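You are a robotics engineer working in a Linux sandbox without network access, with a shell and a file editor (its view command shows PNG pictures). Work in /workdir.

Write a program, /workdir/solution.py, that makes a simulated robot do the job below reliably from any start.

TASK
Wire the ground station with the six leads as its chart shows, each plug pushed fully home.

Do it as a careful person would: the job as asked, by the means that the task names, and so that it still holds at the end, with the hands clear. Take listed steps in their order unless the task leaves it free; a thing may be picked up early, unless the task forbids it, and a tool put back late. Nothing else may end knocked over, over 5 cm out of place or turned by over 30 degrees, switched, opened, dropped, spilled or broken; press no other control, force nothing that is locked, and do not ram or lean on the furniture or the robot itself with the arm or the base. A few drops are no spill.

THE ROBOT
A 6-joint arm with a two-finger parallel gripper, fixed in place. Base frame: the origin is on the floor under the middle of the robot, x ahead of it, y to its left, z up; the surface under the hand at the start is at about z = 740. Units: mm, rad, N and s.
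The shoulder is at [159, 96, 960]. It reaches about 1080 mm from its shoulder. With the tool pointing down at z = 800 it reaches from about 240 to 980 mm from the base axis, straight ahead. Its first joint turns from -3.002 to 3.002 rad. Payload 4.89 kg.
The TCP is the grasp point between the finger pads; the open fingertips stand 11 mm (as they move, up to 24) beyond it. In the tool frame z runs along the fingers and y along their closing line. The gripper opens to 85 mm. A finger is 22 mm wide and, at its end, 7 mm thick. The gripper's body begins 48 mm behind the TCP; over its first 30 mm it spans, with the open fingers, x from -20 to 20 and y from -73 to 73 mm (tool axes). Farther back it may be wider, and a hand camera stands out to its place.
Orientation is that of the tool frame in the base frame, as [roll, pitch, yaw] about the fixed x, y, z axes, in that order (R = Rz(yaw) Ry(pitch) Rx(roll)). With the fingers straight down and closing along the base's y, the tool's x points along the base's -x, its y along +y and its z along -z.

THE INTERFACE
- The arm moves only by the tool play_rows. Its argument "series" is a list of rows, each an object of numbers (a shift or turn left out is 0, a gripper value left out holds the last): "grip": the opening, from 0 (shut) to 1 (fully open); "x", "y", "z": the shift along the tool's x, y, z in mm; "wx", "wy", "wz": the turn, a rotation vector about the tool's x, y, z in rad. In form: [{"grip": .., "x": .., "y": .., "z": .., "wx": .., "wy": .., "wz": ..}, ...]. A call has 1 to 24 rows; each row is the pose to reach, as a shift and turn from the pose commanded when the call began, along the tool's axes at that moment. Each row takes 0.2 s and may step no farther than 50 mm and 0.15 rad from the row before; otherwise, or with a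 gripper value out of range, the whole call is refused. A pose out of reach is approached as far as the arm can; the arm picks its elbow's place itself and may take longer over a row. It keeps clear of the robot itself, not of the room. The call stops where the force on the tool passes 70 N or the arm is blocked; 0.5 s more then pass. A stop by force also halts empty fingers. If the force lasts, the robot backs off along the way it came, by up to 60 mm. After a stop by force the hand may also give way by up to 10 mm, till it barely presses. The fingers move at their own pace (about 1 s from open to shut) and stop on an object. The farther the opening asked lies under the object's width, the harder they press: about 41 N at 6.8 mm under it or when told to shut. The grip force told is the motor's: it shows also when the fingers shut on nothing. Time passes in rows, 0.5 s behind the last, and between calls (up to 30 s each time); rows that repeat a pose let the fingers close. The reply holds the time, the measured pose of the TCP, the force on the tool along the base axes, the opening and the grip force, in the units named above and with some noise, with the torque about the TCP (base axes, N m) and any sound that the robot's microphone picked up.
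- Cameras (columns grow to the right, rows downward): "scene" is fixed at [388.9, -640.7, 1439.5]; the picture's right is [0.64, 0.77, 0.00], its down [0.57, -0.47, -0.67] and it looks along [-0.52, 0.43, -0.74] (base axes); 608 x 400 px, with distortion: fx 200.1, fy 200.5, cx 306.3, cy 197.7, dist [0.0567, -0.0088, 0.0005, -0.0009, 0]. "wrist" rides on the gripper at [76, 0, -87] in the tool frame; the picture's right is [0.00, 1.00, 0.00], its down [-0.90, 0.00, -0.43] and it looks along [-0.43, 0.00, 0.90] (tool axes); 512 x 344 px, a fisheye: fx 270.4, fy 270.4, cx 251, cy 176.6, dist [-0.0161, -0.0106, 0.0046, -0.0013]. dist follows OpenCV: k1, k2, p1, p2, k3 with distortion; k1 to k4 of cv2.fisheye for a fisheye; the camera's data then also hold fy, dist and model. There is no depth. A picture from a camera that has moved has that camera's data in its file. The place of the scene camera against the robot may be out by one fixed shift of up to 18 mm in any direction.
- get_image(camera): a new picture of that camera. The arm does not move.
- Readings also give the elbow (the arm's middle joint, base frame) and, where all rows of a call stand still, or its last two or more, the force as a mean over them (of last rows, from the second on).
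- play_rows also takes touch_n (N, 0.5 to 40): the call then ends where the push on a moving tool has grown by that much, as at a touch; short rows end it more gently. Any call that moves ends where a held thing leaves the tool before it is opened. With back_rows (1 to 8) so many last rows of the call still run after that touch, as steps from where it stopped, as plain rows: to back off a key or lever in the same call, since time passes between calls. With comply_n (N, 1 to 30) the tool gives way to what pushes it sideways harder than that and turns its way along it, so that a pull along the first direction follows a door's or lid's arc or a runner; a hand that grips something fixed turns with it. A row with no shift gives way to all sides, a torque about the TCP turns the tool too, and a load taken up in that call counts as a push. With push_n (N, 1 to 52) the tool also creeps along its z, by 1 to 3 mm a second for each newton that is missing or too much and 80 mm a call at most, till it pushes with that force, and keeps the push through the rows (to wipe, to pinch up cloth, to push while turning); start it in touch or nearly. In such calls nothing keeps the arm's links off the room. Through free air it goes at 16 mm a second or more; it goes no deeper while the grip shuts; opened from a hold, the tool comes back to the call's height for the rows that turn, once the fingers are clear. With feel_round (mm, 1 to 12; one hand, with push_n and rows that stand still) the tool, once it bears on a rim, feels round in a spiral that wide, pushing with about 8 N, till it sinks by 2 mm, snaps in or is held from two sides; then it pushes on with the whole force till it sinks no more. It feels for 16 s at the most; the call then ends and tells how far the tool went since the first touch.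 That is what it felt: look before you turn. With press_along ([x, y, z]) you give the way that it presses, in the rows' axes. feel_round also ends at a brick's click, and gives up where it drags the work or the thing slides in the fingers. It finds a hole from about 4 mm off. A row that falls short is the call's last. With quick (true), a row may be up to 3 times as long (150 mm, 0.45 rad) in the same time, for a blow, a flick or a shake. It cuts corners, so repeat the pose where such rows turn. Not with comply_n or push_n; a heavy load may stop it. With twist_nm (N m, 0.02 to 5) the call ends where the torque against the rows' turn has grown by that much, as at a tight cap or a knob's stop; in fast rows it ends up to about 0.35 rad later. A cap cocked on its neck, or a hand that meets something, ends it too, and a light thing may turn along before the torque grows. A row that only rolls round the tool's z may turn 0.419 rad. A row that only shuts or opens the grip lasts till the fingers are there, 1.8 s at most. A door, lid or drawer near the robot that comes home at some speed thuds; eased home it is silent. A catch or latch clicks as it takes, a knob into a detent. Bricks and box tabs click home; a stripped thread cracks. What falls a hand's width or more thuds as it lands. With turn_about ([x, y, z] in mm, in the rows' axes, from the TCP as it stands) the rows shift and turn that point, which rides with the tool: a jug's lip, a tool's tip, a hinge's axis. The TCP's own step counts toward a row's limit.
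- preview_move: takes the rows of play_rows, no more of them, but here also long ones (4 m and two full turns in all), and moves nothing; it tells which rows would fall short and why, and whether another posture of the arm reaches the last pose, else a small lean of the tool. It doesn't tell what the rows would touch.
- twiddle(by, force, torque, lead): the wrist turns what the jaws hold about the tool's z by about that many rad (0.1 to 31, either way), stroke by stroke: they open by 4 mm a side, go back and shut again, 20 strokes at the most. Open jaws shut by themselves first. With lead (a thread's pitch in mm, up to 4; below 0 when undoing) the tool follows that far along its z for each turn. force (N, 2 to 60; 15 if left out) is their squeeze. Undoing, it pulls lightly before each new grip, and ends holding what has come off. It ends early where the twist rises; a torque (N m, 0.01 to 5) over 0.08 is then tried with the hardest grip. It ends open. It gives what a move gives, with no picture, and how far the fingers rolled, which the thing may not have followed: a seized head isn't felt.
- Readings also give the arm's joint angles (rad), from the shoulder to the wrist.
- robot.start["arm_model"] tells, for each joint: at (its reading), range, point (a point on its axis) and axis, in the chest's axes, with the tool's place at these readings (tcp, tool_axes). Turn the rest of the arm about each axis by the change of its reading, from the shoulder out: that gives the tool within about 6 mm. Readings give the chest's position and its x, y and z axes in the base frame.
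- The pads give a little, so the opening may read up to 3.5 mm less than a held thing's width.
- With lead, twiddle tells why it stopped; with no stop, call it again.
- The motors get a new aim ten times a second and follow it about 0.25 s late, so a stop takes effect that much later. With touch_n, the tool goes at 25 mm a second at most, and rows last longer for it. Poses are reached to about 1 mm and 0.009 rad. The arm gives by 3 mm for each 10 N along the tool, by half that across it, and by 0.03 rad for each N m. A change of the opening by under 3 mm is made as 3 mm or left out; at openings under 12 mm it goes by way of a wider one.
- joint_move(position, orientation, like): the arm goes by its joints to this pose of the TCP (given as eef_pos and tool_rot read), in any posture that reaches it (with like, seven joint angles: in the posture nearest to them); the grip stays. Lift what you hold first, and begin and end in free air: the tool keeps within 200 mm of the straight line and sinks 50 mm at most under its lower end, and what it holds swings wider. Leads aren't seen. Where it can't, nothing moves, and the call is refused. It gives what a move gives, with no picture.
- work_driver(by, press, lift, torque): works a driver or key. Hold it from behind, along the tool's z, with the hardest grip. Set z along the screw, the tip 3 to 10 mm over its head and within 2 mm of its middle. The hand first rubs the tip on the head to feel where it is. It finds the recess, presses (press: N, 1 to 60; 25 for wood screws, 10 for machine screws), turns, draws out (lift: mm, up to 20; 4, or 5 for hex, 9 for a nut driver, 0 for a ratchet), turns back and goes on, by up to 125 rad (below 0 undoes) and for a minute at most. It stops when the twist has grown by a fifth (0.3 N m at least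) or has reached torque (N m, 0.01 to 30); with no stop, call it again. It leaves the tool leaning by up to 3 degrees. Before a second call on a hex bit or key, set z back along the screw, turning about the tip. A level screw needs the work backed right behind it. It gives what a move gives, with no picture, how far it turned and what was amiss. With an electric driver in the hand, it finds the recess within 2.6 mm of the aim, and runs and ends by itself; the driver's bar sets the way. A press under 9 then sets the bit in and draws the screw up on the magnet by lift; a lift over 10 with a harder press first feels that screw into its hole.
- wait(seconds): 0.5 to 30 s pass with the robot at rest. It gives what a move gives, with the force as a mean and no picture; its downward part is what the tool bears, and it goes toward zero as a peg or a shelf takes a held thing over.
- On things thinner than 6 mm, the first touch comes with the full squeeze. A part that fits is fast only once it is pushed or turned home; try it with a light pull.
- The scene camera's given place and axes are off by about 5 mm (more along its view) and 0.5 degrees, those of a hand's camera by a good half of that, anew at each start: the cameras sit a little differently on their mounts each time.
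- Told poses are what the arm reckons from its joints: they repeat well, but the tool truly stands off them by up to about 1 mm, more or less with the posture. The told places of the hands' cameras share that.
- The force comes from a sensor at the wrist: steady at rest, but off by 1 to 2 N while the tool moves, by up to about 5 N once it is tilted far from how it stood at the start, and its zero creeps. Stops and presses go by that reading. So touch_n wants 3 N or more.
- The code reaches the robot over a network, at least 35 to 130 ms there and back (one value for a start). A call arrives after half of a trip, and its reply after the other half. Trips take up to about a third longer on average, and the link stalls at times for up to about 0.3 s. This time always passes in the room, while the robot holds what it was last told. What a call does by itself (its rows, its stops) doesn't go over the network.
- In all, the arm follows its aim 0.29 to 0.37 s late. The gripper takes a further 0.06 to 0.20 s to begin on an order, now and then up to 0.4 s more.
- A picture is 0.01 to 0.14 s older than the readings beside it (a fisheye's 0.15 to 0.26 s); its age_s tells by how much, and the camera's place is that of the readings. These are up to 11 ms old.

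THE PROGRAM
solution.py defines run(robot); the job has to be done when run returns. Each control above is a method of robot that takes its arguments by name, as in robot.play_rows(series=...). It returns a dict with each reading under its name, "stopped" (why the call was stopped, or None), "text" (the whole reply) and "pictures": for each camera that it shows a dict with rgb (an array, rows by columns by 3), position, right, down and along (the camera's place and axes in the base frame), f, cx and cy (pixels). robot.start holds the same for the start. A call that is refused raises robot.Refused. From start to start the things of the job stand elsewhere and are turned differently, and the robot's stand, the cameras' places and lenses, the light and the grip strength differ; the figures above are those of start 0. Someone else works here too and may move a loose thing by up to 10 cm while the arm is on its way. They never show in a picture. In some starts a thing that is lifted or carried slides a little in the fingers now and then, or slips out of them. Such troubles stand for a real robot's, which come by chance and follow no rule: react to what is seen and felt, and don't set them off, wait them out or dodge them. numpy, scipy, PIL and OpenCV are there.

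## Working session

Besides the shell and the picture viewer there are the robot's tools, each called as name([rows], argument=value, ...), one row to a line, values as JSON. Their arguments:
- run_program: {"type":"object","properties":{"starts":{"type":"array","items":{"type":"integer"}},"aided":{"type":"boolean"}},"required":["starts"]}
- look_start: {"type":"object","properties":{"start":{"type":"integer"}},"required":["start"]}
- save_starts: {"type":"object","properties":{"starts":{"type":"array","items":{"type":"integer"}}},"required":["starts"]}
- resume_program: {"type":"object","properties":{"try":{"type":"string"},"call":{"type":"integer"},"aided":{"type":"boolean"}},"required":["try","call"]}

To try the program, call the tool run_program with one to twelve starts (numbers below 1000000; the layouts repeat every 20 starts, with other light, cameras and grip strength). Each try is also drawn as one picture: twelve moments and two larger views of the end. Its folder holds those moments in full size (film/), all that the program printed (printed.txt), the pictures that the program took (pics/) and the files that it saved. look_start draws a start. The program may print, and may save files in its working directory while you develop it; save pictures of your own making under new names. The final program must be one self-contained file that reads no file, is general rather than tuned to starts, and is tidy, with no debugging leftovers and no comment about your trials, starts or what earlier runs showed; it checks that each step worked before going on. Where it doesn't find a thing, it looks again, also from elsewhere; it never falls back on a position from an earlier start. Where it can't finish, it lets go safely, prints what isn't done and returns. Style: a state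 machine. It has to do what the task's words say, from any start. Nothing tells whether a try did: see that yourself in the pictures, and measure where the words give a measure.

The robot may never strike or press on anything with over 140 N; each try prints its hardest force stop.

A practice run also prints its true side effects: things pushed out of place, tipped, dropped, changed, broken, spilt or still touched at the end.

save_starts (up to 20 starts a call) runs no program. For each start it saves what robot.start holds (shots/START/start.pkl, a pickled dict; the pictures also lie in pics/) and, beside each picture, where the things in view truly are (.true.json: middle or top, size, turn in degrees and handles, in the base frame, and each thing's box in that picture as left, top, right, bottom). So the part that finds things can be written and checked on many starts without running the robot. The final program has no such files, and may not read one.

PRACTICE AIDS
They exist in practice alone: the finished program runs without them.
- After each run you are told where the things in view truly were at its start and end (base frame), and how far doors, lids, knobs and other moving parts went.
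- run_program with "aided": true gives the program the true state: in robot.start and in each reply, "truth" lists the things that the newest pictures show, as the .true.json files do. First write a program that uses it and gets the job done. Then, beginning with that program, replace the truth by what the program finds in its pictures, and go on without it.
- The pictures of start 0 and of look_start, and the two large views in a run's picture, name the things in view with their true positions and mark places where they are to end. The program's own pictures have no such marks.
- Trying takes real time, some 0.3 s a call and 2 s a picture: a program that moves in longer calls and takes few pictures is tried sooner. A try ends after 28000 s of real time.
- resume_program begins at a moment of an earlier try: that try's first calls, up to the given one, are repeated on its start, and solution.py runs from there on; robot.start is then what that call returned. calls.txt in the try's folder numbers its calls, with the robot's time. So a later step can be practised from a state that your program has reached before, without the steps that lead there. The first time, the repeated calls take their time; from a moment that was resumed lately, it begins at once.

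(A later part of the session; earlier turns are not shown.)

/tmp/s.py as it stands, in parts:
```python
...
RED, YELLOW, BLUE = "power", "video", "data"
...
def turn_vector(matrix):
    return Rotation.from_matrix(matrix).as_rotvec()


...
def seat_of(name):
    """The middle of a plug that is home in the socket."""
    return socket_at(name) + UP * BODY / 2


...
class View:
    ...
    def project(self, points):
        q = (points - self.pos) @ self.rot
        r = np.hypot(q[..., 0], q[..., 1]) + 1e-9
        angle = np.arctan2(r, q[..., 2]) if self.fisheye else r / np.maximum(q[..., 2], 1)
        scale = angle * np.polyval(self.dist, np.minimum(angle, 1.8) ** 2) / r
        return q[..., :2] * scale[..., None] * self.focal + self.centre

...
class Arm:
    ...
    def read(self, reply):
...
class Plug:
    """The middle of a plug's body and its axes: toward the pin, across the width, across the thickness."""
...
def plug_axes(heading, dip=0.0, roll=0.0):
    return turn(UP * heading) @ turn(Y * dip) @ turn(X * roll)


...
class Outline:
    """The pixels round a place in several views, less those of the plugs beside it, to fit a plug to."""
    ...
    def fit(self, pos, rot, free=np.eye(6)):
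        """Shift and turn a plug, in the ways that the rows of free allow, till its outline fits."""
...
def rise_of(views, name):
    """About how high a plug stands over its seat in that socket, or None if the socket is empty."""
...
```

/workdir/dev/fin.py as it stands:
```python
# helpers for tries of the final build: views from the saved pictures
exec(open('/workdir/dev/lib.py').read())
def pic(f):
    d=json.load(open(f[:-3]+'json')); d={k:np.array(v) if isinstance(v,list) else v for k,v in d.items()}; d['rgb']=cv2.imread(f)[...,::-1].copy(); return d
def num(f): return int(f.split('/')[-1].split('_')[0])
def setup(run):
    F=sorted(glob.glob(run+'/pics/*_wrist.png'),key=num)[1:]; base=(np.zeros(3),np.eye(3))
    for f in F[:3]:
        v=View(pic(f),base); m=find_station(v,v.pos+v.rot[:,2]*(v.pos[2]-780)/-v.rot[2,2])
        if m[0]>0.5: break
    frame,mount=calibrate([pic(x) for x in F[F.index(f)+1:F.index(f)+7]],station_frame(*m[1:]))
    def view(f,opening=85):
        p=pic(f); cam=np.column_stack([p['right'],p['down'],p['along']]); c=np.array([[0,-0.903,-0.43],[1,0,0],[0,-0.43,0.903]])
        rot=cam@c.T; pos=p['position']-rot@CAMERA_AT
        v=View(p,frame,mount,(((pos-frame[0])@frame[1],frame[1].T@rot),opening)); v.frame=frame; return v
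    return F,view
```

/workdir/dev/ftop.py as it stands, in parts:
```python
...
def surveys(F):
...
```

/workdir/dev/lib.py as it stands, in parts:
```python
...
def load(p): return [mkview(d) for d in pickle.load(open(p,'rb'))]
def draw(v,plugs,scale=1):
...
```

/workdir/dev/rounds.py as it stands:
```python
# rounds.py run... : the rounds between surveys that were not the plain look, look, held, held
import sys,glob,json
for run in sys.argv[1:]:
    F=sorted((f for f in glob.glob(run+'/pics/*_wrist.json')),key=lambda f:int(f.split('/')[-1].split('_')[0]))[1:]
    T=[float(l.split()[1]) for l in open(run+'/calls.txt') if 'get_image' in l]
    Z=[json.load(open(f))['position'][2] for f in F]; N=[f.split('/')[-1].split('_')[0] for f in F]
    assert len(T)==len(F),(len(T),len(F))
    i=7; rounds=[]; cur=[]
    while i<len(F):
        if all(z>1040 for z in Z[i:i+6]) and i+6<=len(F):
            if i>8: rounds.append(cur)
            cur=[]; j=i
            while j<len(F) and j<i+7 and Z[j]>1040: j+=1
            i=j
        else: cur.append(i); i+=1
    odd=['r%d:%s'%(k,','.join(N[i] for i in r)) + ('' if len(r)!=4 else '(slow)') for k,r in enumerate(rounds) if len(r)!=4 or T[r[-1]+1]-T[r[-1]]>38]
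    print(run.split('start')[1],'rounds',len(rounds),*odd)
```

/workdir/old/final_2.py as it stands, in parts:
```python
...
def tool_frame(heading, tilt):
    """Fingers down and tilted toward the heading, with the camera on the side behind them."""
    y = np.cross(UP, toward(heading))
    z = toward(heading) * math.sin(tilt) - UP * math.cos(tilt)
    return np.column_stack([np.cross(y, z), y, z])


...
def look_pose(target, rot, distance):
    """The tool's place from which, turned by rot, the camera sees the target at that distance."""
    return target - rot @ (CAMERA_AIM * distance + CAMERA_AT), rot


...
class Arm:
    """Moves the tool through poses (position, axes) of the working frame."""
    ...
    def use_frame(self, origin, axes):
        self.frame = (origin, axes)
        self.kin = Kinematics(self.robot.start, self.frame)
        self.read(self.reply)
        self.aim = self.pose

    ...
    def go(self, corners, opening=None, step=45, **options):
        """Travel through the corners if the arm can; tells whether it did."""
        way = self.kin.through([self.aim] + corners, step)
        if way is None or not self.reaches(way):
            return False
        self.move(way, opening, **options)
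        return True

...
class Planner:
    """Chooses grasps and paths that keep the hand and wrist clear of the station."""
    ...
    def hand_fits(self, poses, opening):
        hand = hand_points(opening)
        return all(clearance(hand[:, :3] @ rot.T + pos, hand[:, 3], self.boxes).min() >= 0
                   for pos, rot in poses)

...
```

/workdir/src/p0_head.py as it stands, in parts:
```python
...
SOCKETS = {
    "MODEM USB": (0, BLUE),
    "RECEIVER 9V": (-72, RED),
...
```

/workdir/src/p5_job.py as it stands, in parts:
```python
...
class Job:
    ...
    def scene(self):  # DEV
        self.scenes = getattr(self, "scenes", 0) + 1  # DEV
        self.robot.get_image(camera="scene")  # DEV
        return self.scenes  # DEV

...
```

```bash
cd /workdir; python3 dev/rounds.py runs/039_* runs/040_*; cat dev/endcheck.py; python3 dev/endcheck.py runs/039_*; cp view/a.png view/e39.png; python3 dev/endcheck.py runs/040_*; cp view/a.png view/e40.png
```

```text
200 rounds 12
201 rounds 14 r9:599,602 r10:638,641
202 rounds 13 r3:248,251,257,262,280
203 rounds 12 r0:060,063,070,078(slow) r10:691,694,700,707(slow)
204 rounds 14 r0:062,065 r5:354,357,364,373(slow) r12:799,802
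205 rounds 12
206 rounds 12 r8:545,548,555,562(slow)
207 rounds 12 r0:060,063,071,079(slow)
208 rounds 12
209 rounds 13 r2:191,194,201,209,308 r3:349,352,358,366(slow)
210 rounds 12 r6:420,423,429,435(slow)
219 rounds 12
211 rounds 12
212 rounds 12
213 rounds 13 r1:141,144
214 rounds 14 r6:437,440,446,455(slow) r7:510,513 r11:713,716
215 rounds 12
216 rounds 12 r11:705,708,714,718(slow)
217 rounds 18 r10:647,650 r11:689,692 r12:721,724 r13:753,756 r15: r16:
218 rounds 14 r2:194,198,204,215(slow) r10:701,705 r11:
5019 rounds 17 r6:423,426 r7:457,460 r8:493,496 r12:699,702 r14:783,786,792,799,863
70003 rounds 12
81234 rounds 13 r10:671,674
999995 rounds 12
# endcheck.py run... : the socket row as the last survey saw it, one strip a run
exec(open('/workdir/dev/lib.py').read())
def pic(f):
    d=json.load(open(f[:-3]+'json')); d={k:np.array(v) if isinstance(v,list) else v for k,v in d.items()}; d['rgb']=cv2.imread(f)[...,::-1].copy(); return d
strips=[]
for run in sys.argv[1:]:
    F=sorted(glob.glob(run+'/pics/*_wrist.png'),key=lambda f:int(f.split('/')[-1].split('_')[0])); F=[f for f in F if not f.split('/')[-1].startswith('000')]
    base=(np.zeros(3),np.eye(3)); best=None
    for f in F[:2]:
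        v=View(pic(f),base); m=find_station(v,v.pos+v.rot[:,2]*(v.pos[2]-780)/-v.rot[2,2])
        if m[0]>0.5: best=m; break
    frame,mount=calibrate([pic(x) for x in F[F.index(f)+1:F.index(f)+7]],station_frame(*best[1:]))
    V=[View(pic(f),frame,mount) for f in F[-7:]]; tiles=[]
    for name,(y,kind) in SOCKETS.items():
        v=min(V,key=lambda v:abs(v.pos[1]-y)+0.2*(v.pos[0]+400))
        t=v.sample(v.rgb,grid(np.array([-4,y,0.]),UP,Y,np.arange(92,28,-0.42),np.arange(22,-22,-0.42)))[...,::-1].copy()
        for z in (43,69): t[int((92-z)/0.42),:14]=t[int((92-z)/0.42),-14:]=(0,255,0)
        tiles.append(t)
    s=np.hstack(tiles); cv2.putText(s,run.split('start')[1],(3,14),0,0.5,(0,255,255),1); strips.append(s)
cv2.imwrite('view/a.png',np.vstack(strips))
```

View /workdir/view/e39.png

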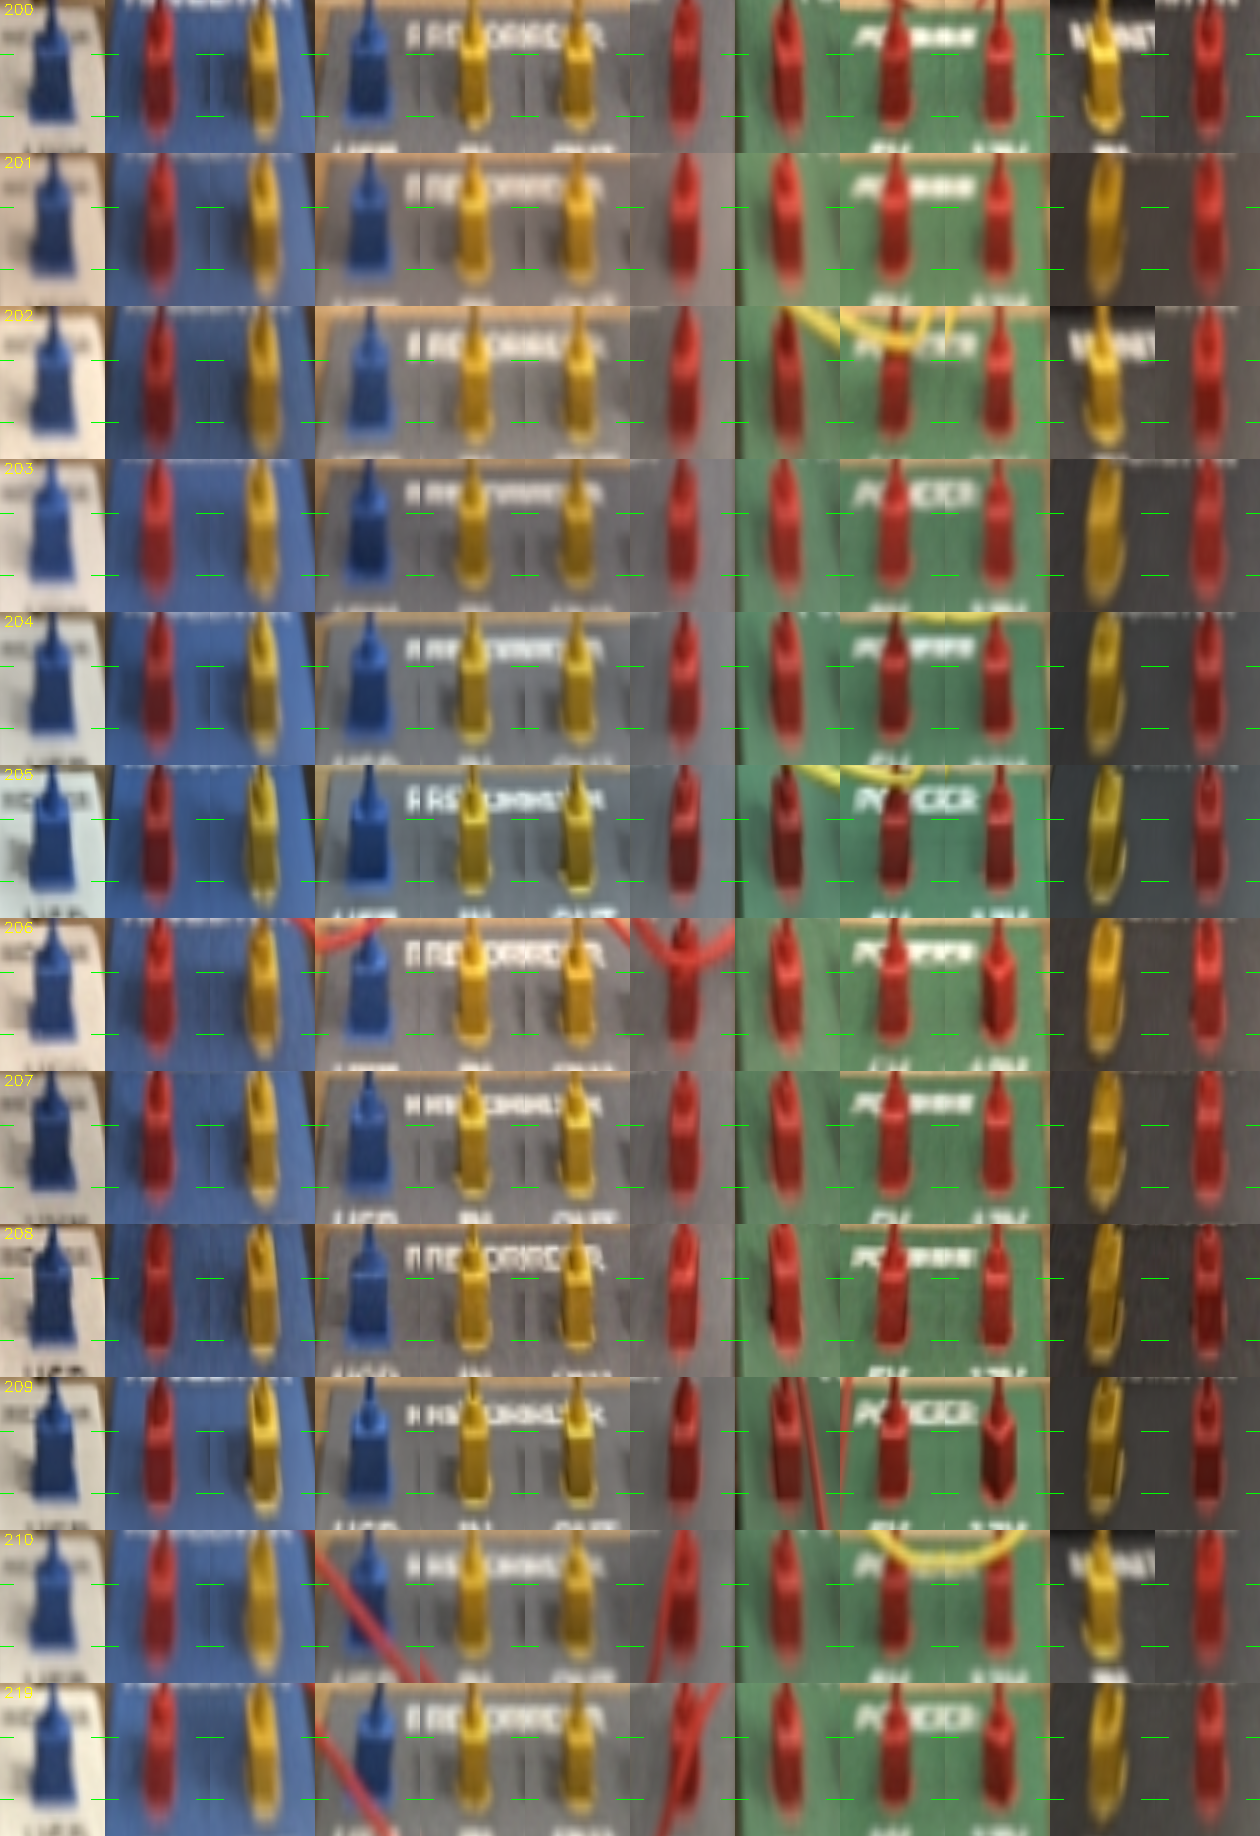

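View /workdir/view/e40.png

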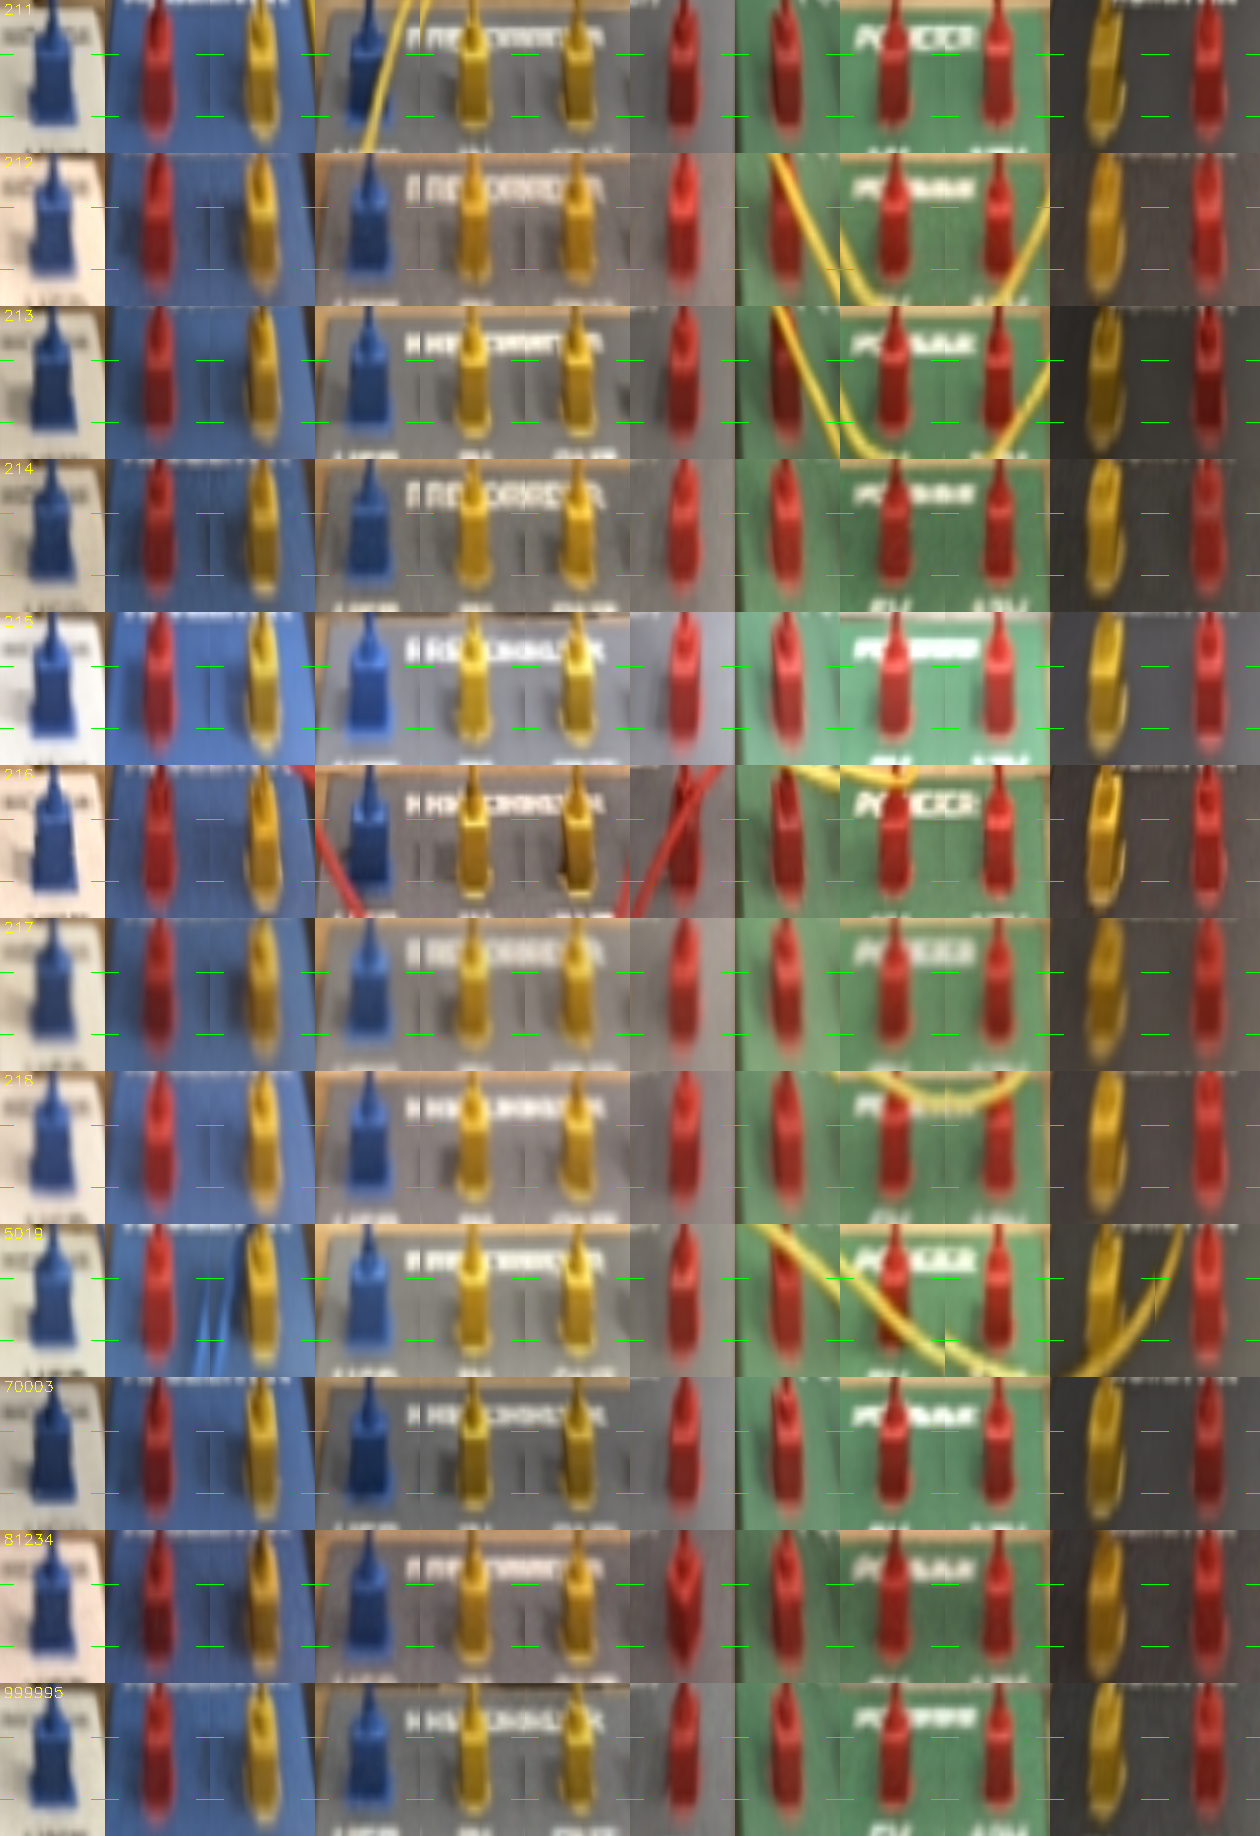

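```bash
cd /workdir && cat > dev/z219.py <<'EOF'
exec(open('/workdir/dev/ftop.py').read().split("if __name__")[0])
rows=[]
for run in ('runs/039_start219','runs/039_start210'):
    F,view=setup(run); S=surveys(F); name='RECORDER USB'; up=plug_axes(math.pi,math.pi/2)
    for k in (2,6,10,len(S)-1):
        V=[view(f) for f in S[k]]
        o=Outline(V,BLUE,seat_of(name)); p=o.fit(seat_of(name),up,np.eye(6)[:3]); print(run,k,'%.1f'%rise_of(V,name),(p.pos-seat_of(name)).round(1),round(p.match,2))
    tiles=[]
    for v in sorted(V,key=lambda v:abs(v.pos[1]+172))[:5]:
        c=(v.project(seat_of(name))*7).astype(int); im=draw(v,[Plug(BLUE,seat_of(name),up)],7); im=cv2.copyMakeBorder(im,300,300,300,300,0); tiles.append(im[c[1]+130:c[1]+470,c[0]+130:c[0]+470])
    rows.append(np.hstack(tiles))
cv2.imwrite('view/a.png',np.vstack(rows))
EOF
python3 dev/z219.py
```

```text
runs/039_start219 2 -1.0 [-1.2 -2.6 -2.2] 0.69
runs/039_start219 6 -1.4 [-1.1 -2.6 -2.7] 0.67
runs/039_start219 10 -2.9 [ 1.2 -2.7 -7.7] 0.42
runs/039_start219 12 4.7 [-1.1 -3.3  2.5] 0.67
runs/039_start210 2 0.2 [-1.1 -0.1 -2.6] 0.68
runs/039_start210 6 -0.1 [-1.2 -0.2 -2.5] 0.69
runs/039_start210 10 -2.4 [-7.2  1.8  3.1] 0.57
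runs/039_start210 12 8.2 [-0.7 -0.8  5.4] 0.51
```

View /workdir/view/a.png

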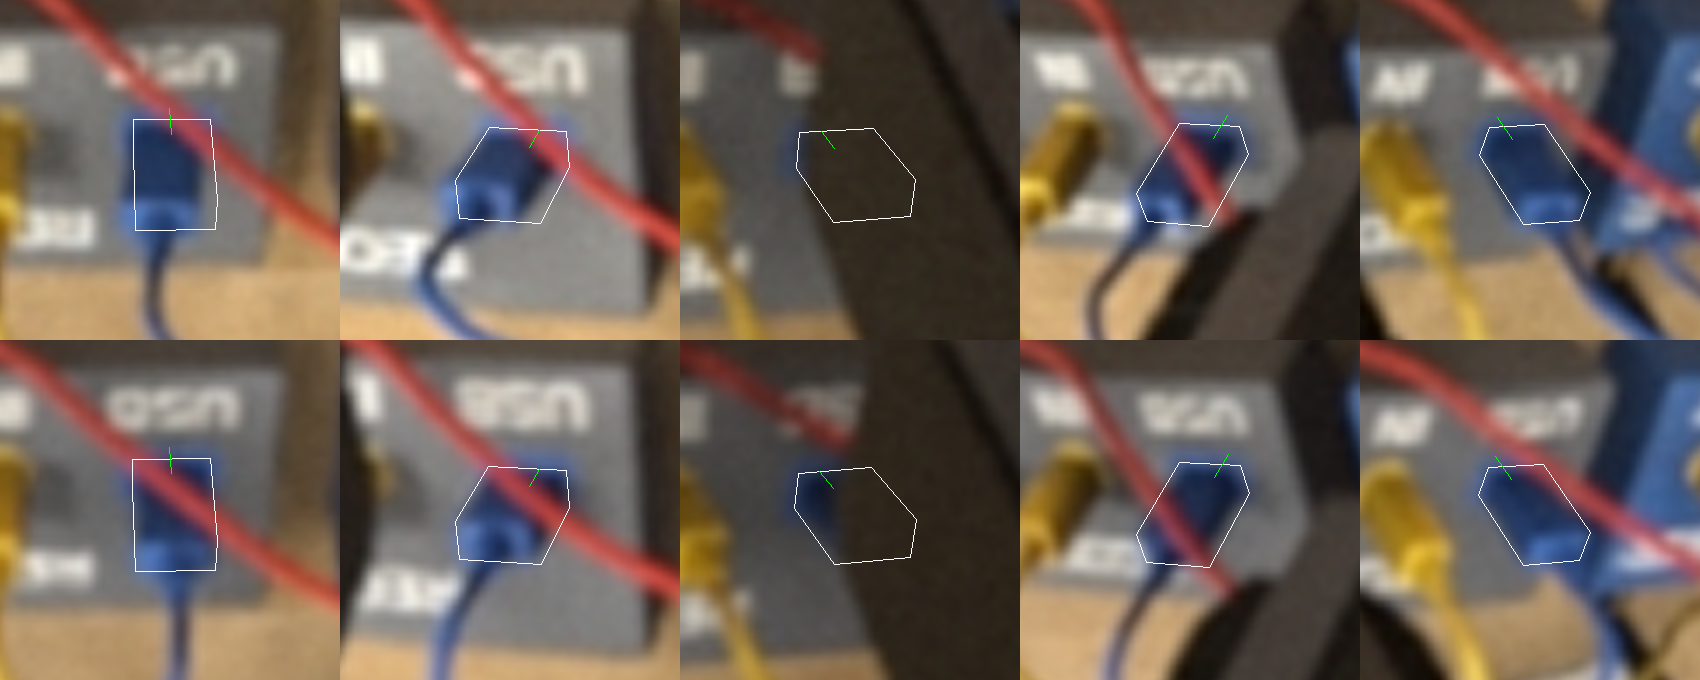

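```bash
cd /workdir && grep -n get_image runs/039_start219/calls.txt | sed -n '24,40p'; cat > solution.py <<'EOF'
import json
def run(robot):
    for cam in ("wrist", "scene"):
        t = robot.get_image(camera=cam)["truth"]
        things = t["things"] if isinstance(t, dict) else t
        for x in things:
            if "data" in x["name"] or "ecorder" in x["name"] or "odem" in x["name"] or "ocket" in x["name"]:
                print(cam, json.dumps({k: v for k, v in x.items() if k != "box"}))
        if isinstance(t, dict): print({k: v for k, v in t.items() if k != "things"})
EOF
python3 - <<'EOF'
exec(open('/workdir/dev/ftop.py').read().split("if __name__")[0])
F,view=setup('runs/039_start219'); S=surveys(F)
G=[l.split()[0] for l in open('runs/039_start219/calls.txt') if 'get_image' in l]
for f in S[2]: print(f,G[F.index(f)],view(f).pos.round())
fr=view(F[9]).frame
for n in ('MODEM USB','RECORDER USB'): print(n,fr[0]+fr[1]@seat_of(n))
EOF
```

```text
96:96 132.8 s get_image
99:99 135.0 s get_image
103:103 148.8 s get_image
106:106 150.5 s get_image
112:112 161.1 s get_image
116:116 168.9 s get_image
134:134 196.2 s get_image
137:137 198.4 s get_image
140:140 200.9 s get_image
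143:143 203.1 s get_image
146:146 205.6 s get_image
149:149 207.8 s get_image
152:152 210.0 s get_image
161:161 231.5 s get_image
164:164 233.0 s get_image
170:170 243.3 s get_image
177:177 265.5 s get_image
runs/039_start219/pics/158_wrist.png 134 [-248.   30.  356.]
runs/039_start219/pics/162_wrist.png 137 [-154.  -80.  384.]
runs/039_start219/pics/165_wrist.png 140 [-247. -189.  354.]
runs/039_start219/pics/168_wrist.png 143 [-154. -299.  384.]
runs/039_start219/pics/171_wrist.png 146 [-248. -408.  355.]
runs/039_start219/pics/174_wrist.png 149 [-154. -519.  384.]
runs/039_start219/pics/178_wrist.png 152 [-248. -628.  354.]
MODEM USB [ 799.6 -309.4  796.5]
RECORDER USB [ 678.  -431.1  796.5]
```

resume_program(try="039_start219", call=139, aided=true)

```text
start 219: the program ran to its end; ended at 201 s after 2 calls; force stops 0; side effects: none; picture: runs/041_start219/film.png
truly, at the start (base frame, mm): power lead middle [644.0, -102.0, 742.0]; power plug middle [684.0, -210.0, 746.0], turned 9.0 degrees; power plug middle [641.0, -217.0, 746.0], turned 9.0 degrees; power lead middle [393.0, -372.0, 743.0]; power plug middle [502.0, -410.0, 746.0], turned 60.0 degrees; power plug middle [480.0, -448.0, 746.0], turned 60.0 degrees; power lead middle [358.0, -444.0, 743.0]; power plug middle [449.0, -515.0, 746.0], turned 41.0 degrees; power plug middle [416.0, -544.0, 746.0], turned 41.0 degrees; video lead middle [564.0, -278.0, 746.0]; video plug middle [600.0, -389.0, 746.0], turned 7.0 degrees; video plug middle [556.0, -395.0, 746.0], turned 7.0 degrees; video lead middle [332.0, -527.0, 743.0]; video plug middle [403.0, -621.0, 746.0], turned 26.0 degrees; video plug middle [363.0, -641.0, 746.0], turned 26.0 degrees; data lead middle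 [476.0, -260.0, 742.0]
truly, at the end (base frame, mm): power lead middle [644.0, -102.0, 742.0]; power plug middle [684.0, -210.0, 746.0], turned 9.0 degrees; power plug middle [641.0, -217.0, 746.0], turned 9.0 degrees; power lead middle [393.0, -372.0, 743.0]; power plug middle [502.0, -410.0, 746.0], turned 60.0 degrees; power plug middle [480.0, -448.0, 746.0], turned 60.0 degrees; power lead middle [358.0, -444.0, 743.0]; power plug middle [449.0, -515.0, 746.0], turned 41.0 degrees; power plug middle [416.0, -544.0, 746.0], turned 41.0 degrees; video lead middle [615.0, -308.0, 744.0]; video plug middle [508.0, -315.0, 746.0], turned 100.0 degrees; video plug middle [510.0, -262.0, 746.0], turned 65.0 degrees; video lead middle [332.0, -527.0, 743.0]; video plug middle [403.0, -621.0, 746.0], turned 26.0 degrees; video plug middle [363.0, -641.0, 746.0], turned 26.0 degrees; data lead middle [749.0, -385.0, 829.0]
wrist {"name": "data lead", "centre": [749.0, -385.0, 829.0], "corners": [[799.0, -308.0, 819.0], [673.0, -433.0, 837.0], [673.0, -433.0, 837.0], [817.0, -352.0, 841.0]], "top_z": 871.0}
scene {"name": "data lead", "centre": [749.0, -385.0, 829.0], "corners": [[799.0, -308.0, 819.0], [673.0, -433.0, 837.0], [673.0, -433.0, 837.0], [817.0, -352.0, 841.0]], "top_z": 871.0}
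```

```bash
cd /workdir && cp old/final_2.py solution.py && md5sum solution.py; cat runs/041*/printed.txt | cut -c1-600
```

```text
1a7bfbe30ff054b401644b6df52f0d59  solution.py
wrist {"name": "data lead", "centre": [749.0, -385.0, 829.0], "corners": [[799.0, -308.0, 819.0], [673.0, -433.0, 837.0], [673.0, -433.0, 837.0], [817.0, -352.0, 841.0]], "top_z": 871.0}
scene {"name": "data lead", "centre": [749.0, -385.0, 829.0], "corners": [[799.0, -308.0, 819.0], [673.0, -433.0, 837.0], [673.0, -433.0, 837.0], [817.0, -352.0, 841.0]], "top_z": 871.0}
```

```bash
cd /workdir && python3 - <<'EOF'
exec(open('/workdir/dev/ftop.py').read().split("if __name__")[0])
F,view=setup('runs/039_start219')
cells={n:c.cell_contents for n,c in zip(view.__code__.co_freevars,view.__closure__)}
pickle.dump((cells['frame'],cells['mount']),open('/workdir/dev/f219.pkl','wb'))
src=open('old/final_2.py').read().split('def run(robot):')[0]
src+='''
def run(robot):
    import pickle, json
    frame, mount = pickle.load(open("/workdir/dev/f219.pkl", "rb"))
    start = pickle.load(open("/workdir/shots/119/start.pkl", "rb"))
    class R:
        Refused = robot.Refused
        def __getattr__(s, n): return getattr(robot, n)
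    r = R(); r.start = dict(start, **{k: v for k, v in robot.start.items() if k != "arm_model"})
    arm = Arm(r); arm.use_frame(*frame); arm.mount = mount
    views = []
    for y, tilt, d in ((-172, 0.5, 230), (-172, 0.8, 190), (-130, 1.0, 190), (-60, 1.0, 190)):
        pose = look_pose(np.array([0, y, 56.]), tool_frame(0, tilt), d)
        if not Planner(arm, {}, [], []).hand_fits([pose], 85) or not arm.go([pose]): print("no", y, tilt); continue
        reply = robot.get_image(camera="wrist"); t = reply["truth"]
        things = t["things"] if isinstance(t, dict) else t
        print(y, tilt, len(things))
        for x in things:
            if "data plug" in x["name"]:
                print("  ", ((np.array(x["centre"]) - frame[0]) @ frame[1]).round(1), json.dumps({k: v for k, v in x.items() if k != "box"}))
'''
open('solution.py','w').write(src)
EOF
```

```text
(no output)
```

resume_program(try="039_start219", call=139, aided=true)

```text
start 219: the program ran to its end; ended at 210 s after 12 calls; force stops 0; side effects: none; picture: runs/042_start219/film.png
truly, at the start (base frame, mm): power lead middle [644.0, -102.0, 742.0]; power plug middle [684.0, -210.0, 746.0], turned 9.0 degrees; power plug middle [641.0, -217.0, 746.0], turned 9.0 degrees; power lead middle [393.0, -372.0, 743.0]; power plug middle [502.0, -410.0, 746.0], turned 60.0 degrees; power plug middle [480.0, -448.0, 746.0], turned 60.0 degrees; power lead middle [358.0, -444.0, 743.0]; power plug middle [449.0, -515.0, 746.0], turned 41.0 degrees; power plug middle [416.0, -544.0, 746.0], turned 41.0 degrees; video lead middle [564.0, -278.0, 746.0]; video plug middle [600.0, -389.0, 746.0], turned 7.0 degrees; video plug middle [556.0, -395.0, 746.0], turned 7.0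 degrees; video lead middle [332.0, -527.0, 743.0]; video plug middle [403.0, -621.0, 746.0], turned 26.0 degrees; video plug middle [363.0, -641.0, 746.0], turned 26.0 degrees; data lead middle [476.0, -260.0, 742.0]
truly, at the end (base frame, mm): power lead middle [644.0, -102.0, 742.0]; power plug middle [684.0, -210.0, 746.0], turned 9.0 degrees; power plug middle [641.0, -217.0, 746.0], turned 9.0 degrees; power lead middle [393.0, -372.0, 743.0]; power lead middle [358.0, -444.0, 743.0]; video lead middle [615.0, -308.0, 744.0]; video lead middle [332.0, -527.0, 743.0]; data lead middle [749.0, -385.0, 829.0]; data plug middle [676.0, -431.0, 798.0], turned 45.0 degrees; data plug middle [799.0, -308.0, 797.0], turned -135.0 degrees; wiring chart middle [734.0, -720.0, 873.0], turned -146.0 degrees
-172 0.5 16
-172 0.8 16
-130 1.0 16
-60 1.0 16
```

```bash
cd /workdir && cp solution.py dev/probe219.py; cp old/final_2.py solution.py && md5sum solution.py; cat runs/042*/printed.txt | cut -c1-600; ls runs/042*/pics
```

```text
1a7bfbe30ff054b401644b6df52f0d59  solution.py
-172 0.5 16
-172 0.8 16
-130 1.0 16
-60 1.0 16
169_wrist.json
169_wrist.png
172_wrist.json
172_wrist.png
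175_wrist.json
175_wrist.png
179_wrist.json
179_wrist.png
```

```bash
cd /workdir && cat > dev/z219.py <<'EOF'
exec(open('/workdir/dev/ftop.py').read().split("if __name__")[0])
F,view=setup('runs/039_start219'); up=plug_axes(math.pi,math.pi/2); rows=[]
V=[view(f) for f in sorted(glob.glob('runs/042_start219/pics/*_wrist.png'))]
for name in ('RECORDER USB','MODEM USB'):
    tiles=[]
    for v in V:
        c=(v.project(seat_of(name))*6).astype(int); im=draw(v,[Plug(BLUE,seat_of(name),up)],6); im=cv2.copyMakeBorder(im,300,300,300,300,0); tiles.append(im[c[1]+80:c[1]+520,c[0]+80:c[0]+520][::-1,::-1])
    rows.append(np.hstack(tiles))
    o=Outline(V,BLUE,seat_of(name)); p=o.fit(seat_of(name),up); print(name,(p.pos-seat_of(name)).round(1),np.degrees(turn_vector(p.rot@up.T)).round(1),p.match)
cv2.imwrite('view/a.png',np.vstack(rows))
EOF
python3 dev/z219.py; sed -n 112,133p runs/039_start219/calls.txt | tr '\n' ';'
```

```text
RECORDER USB [-1.9 -1.1 -0.7] [ 8.1  6.5 17.3] 0.8830373444119137
MODEM USB [-1.2 -0.4  0. ] [-2.1  4.   3.3] 0.9587592698558501
112 161.1 s get_image;113 161.2 s preview_move;114 165.9 s play_rows;115 168.9 s play_rows;116 168.9 s get_image;117 170.2 s play_rows;118 171.3 s play_rows;119 172.4 s play_rows;120 173.5 s play_rows;121 174.7 s play_rows;122 175.8 s play_rows;123 176.9 s play_rows;124 178.0 s play_rows;125 179.1 s play_rows;126 182.6 s play_rows;127 183.7 s play_rows;128 185.0 s play_rows;129 186.5 s play_rows;130 189.2 s play_rows;131 189.3 s preview_move;132 194.1 s play_rows;133 196.2 s play_rows;
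```

View /workdir/view/a.png

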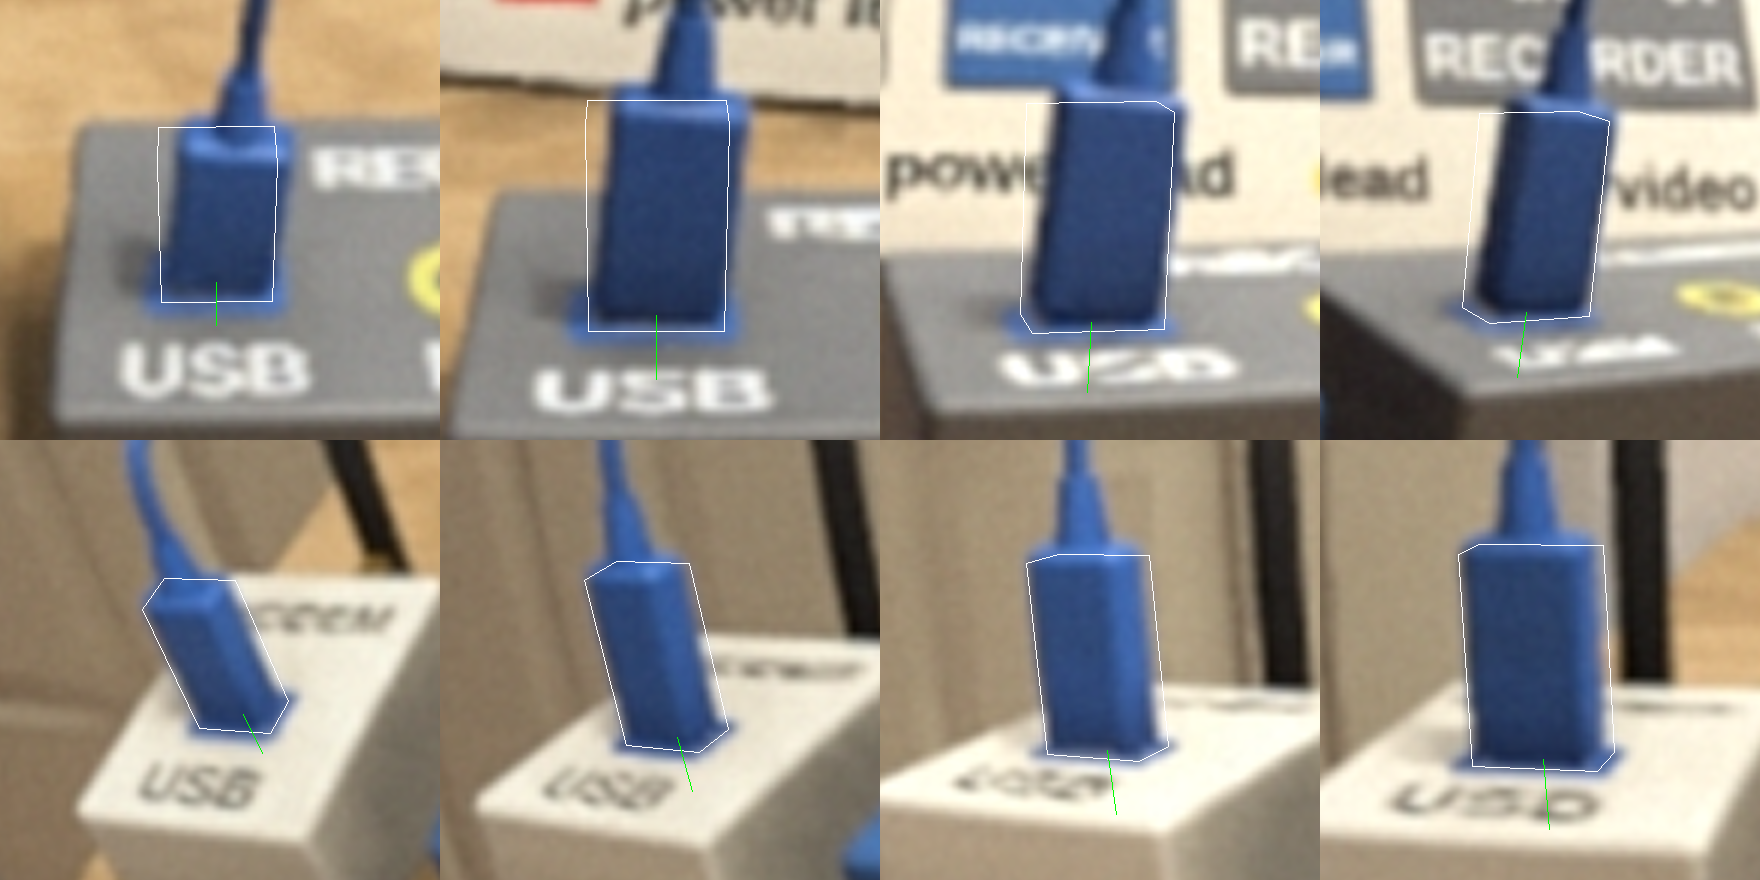

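```bash
cd /workdir && python3 - <<'EOF'
import cv2,numpy as np
rows=[]
for run,ns in (('039_start202',(257,262,280)),('039_start209',(201,209,308)),('040_start5019',(792,799,863))):
    t=[]
    for n in ns:
        im=cv2.imread(f'runs/{run}/pics/{n:03d}_wrist.png')[90:320,110:400]; im=cv2.resize(im,None,fx=1.8,fy=1.8,interpolation=cv2.INTER_CUBIC); cv2.putText(im,f'{run[4:]} {n}',(3,16),0,0.6,(0,255,255),1); t.append(im)
    rows.append(np.hstack(t))
cv2.imwrite('view/b.png',np.vstack(rows))
EOF
python3 dev/ftop.py runs/039_start202 3 4 runs/039_start209 2 3 runs/040_start5019 6 9 14 15 runs/040_start217 10 14 15 17
```

```text
(no output)
```

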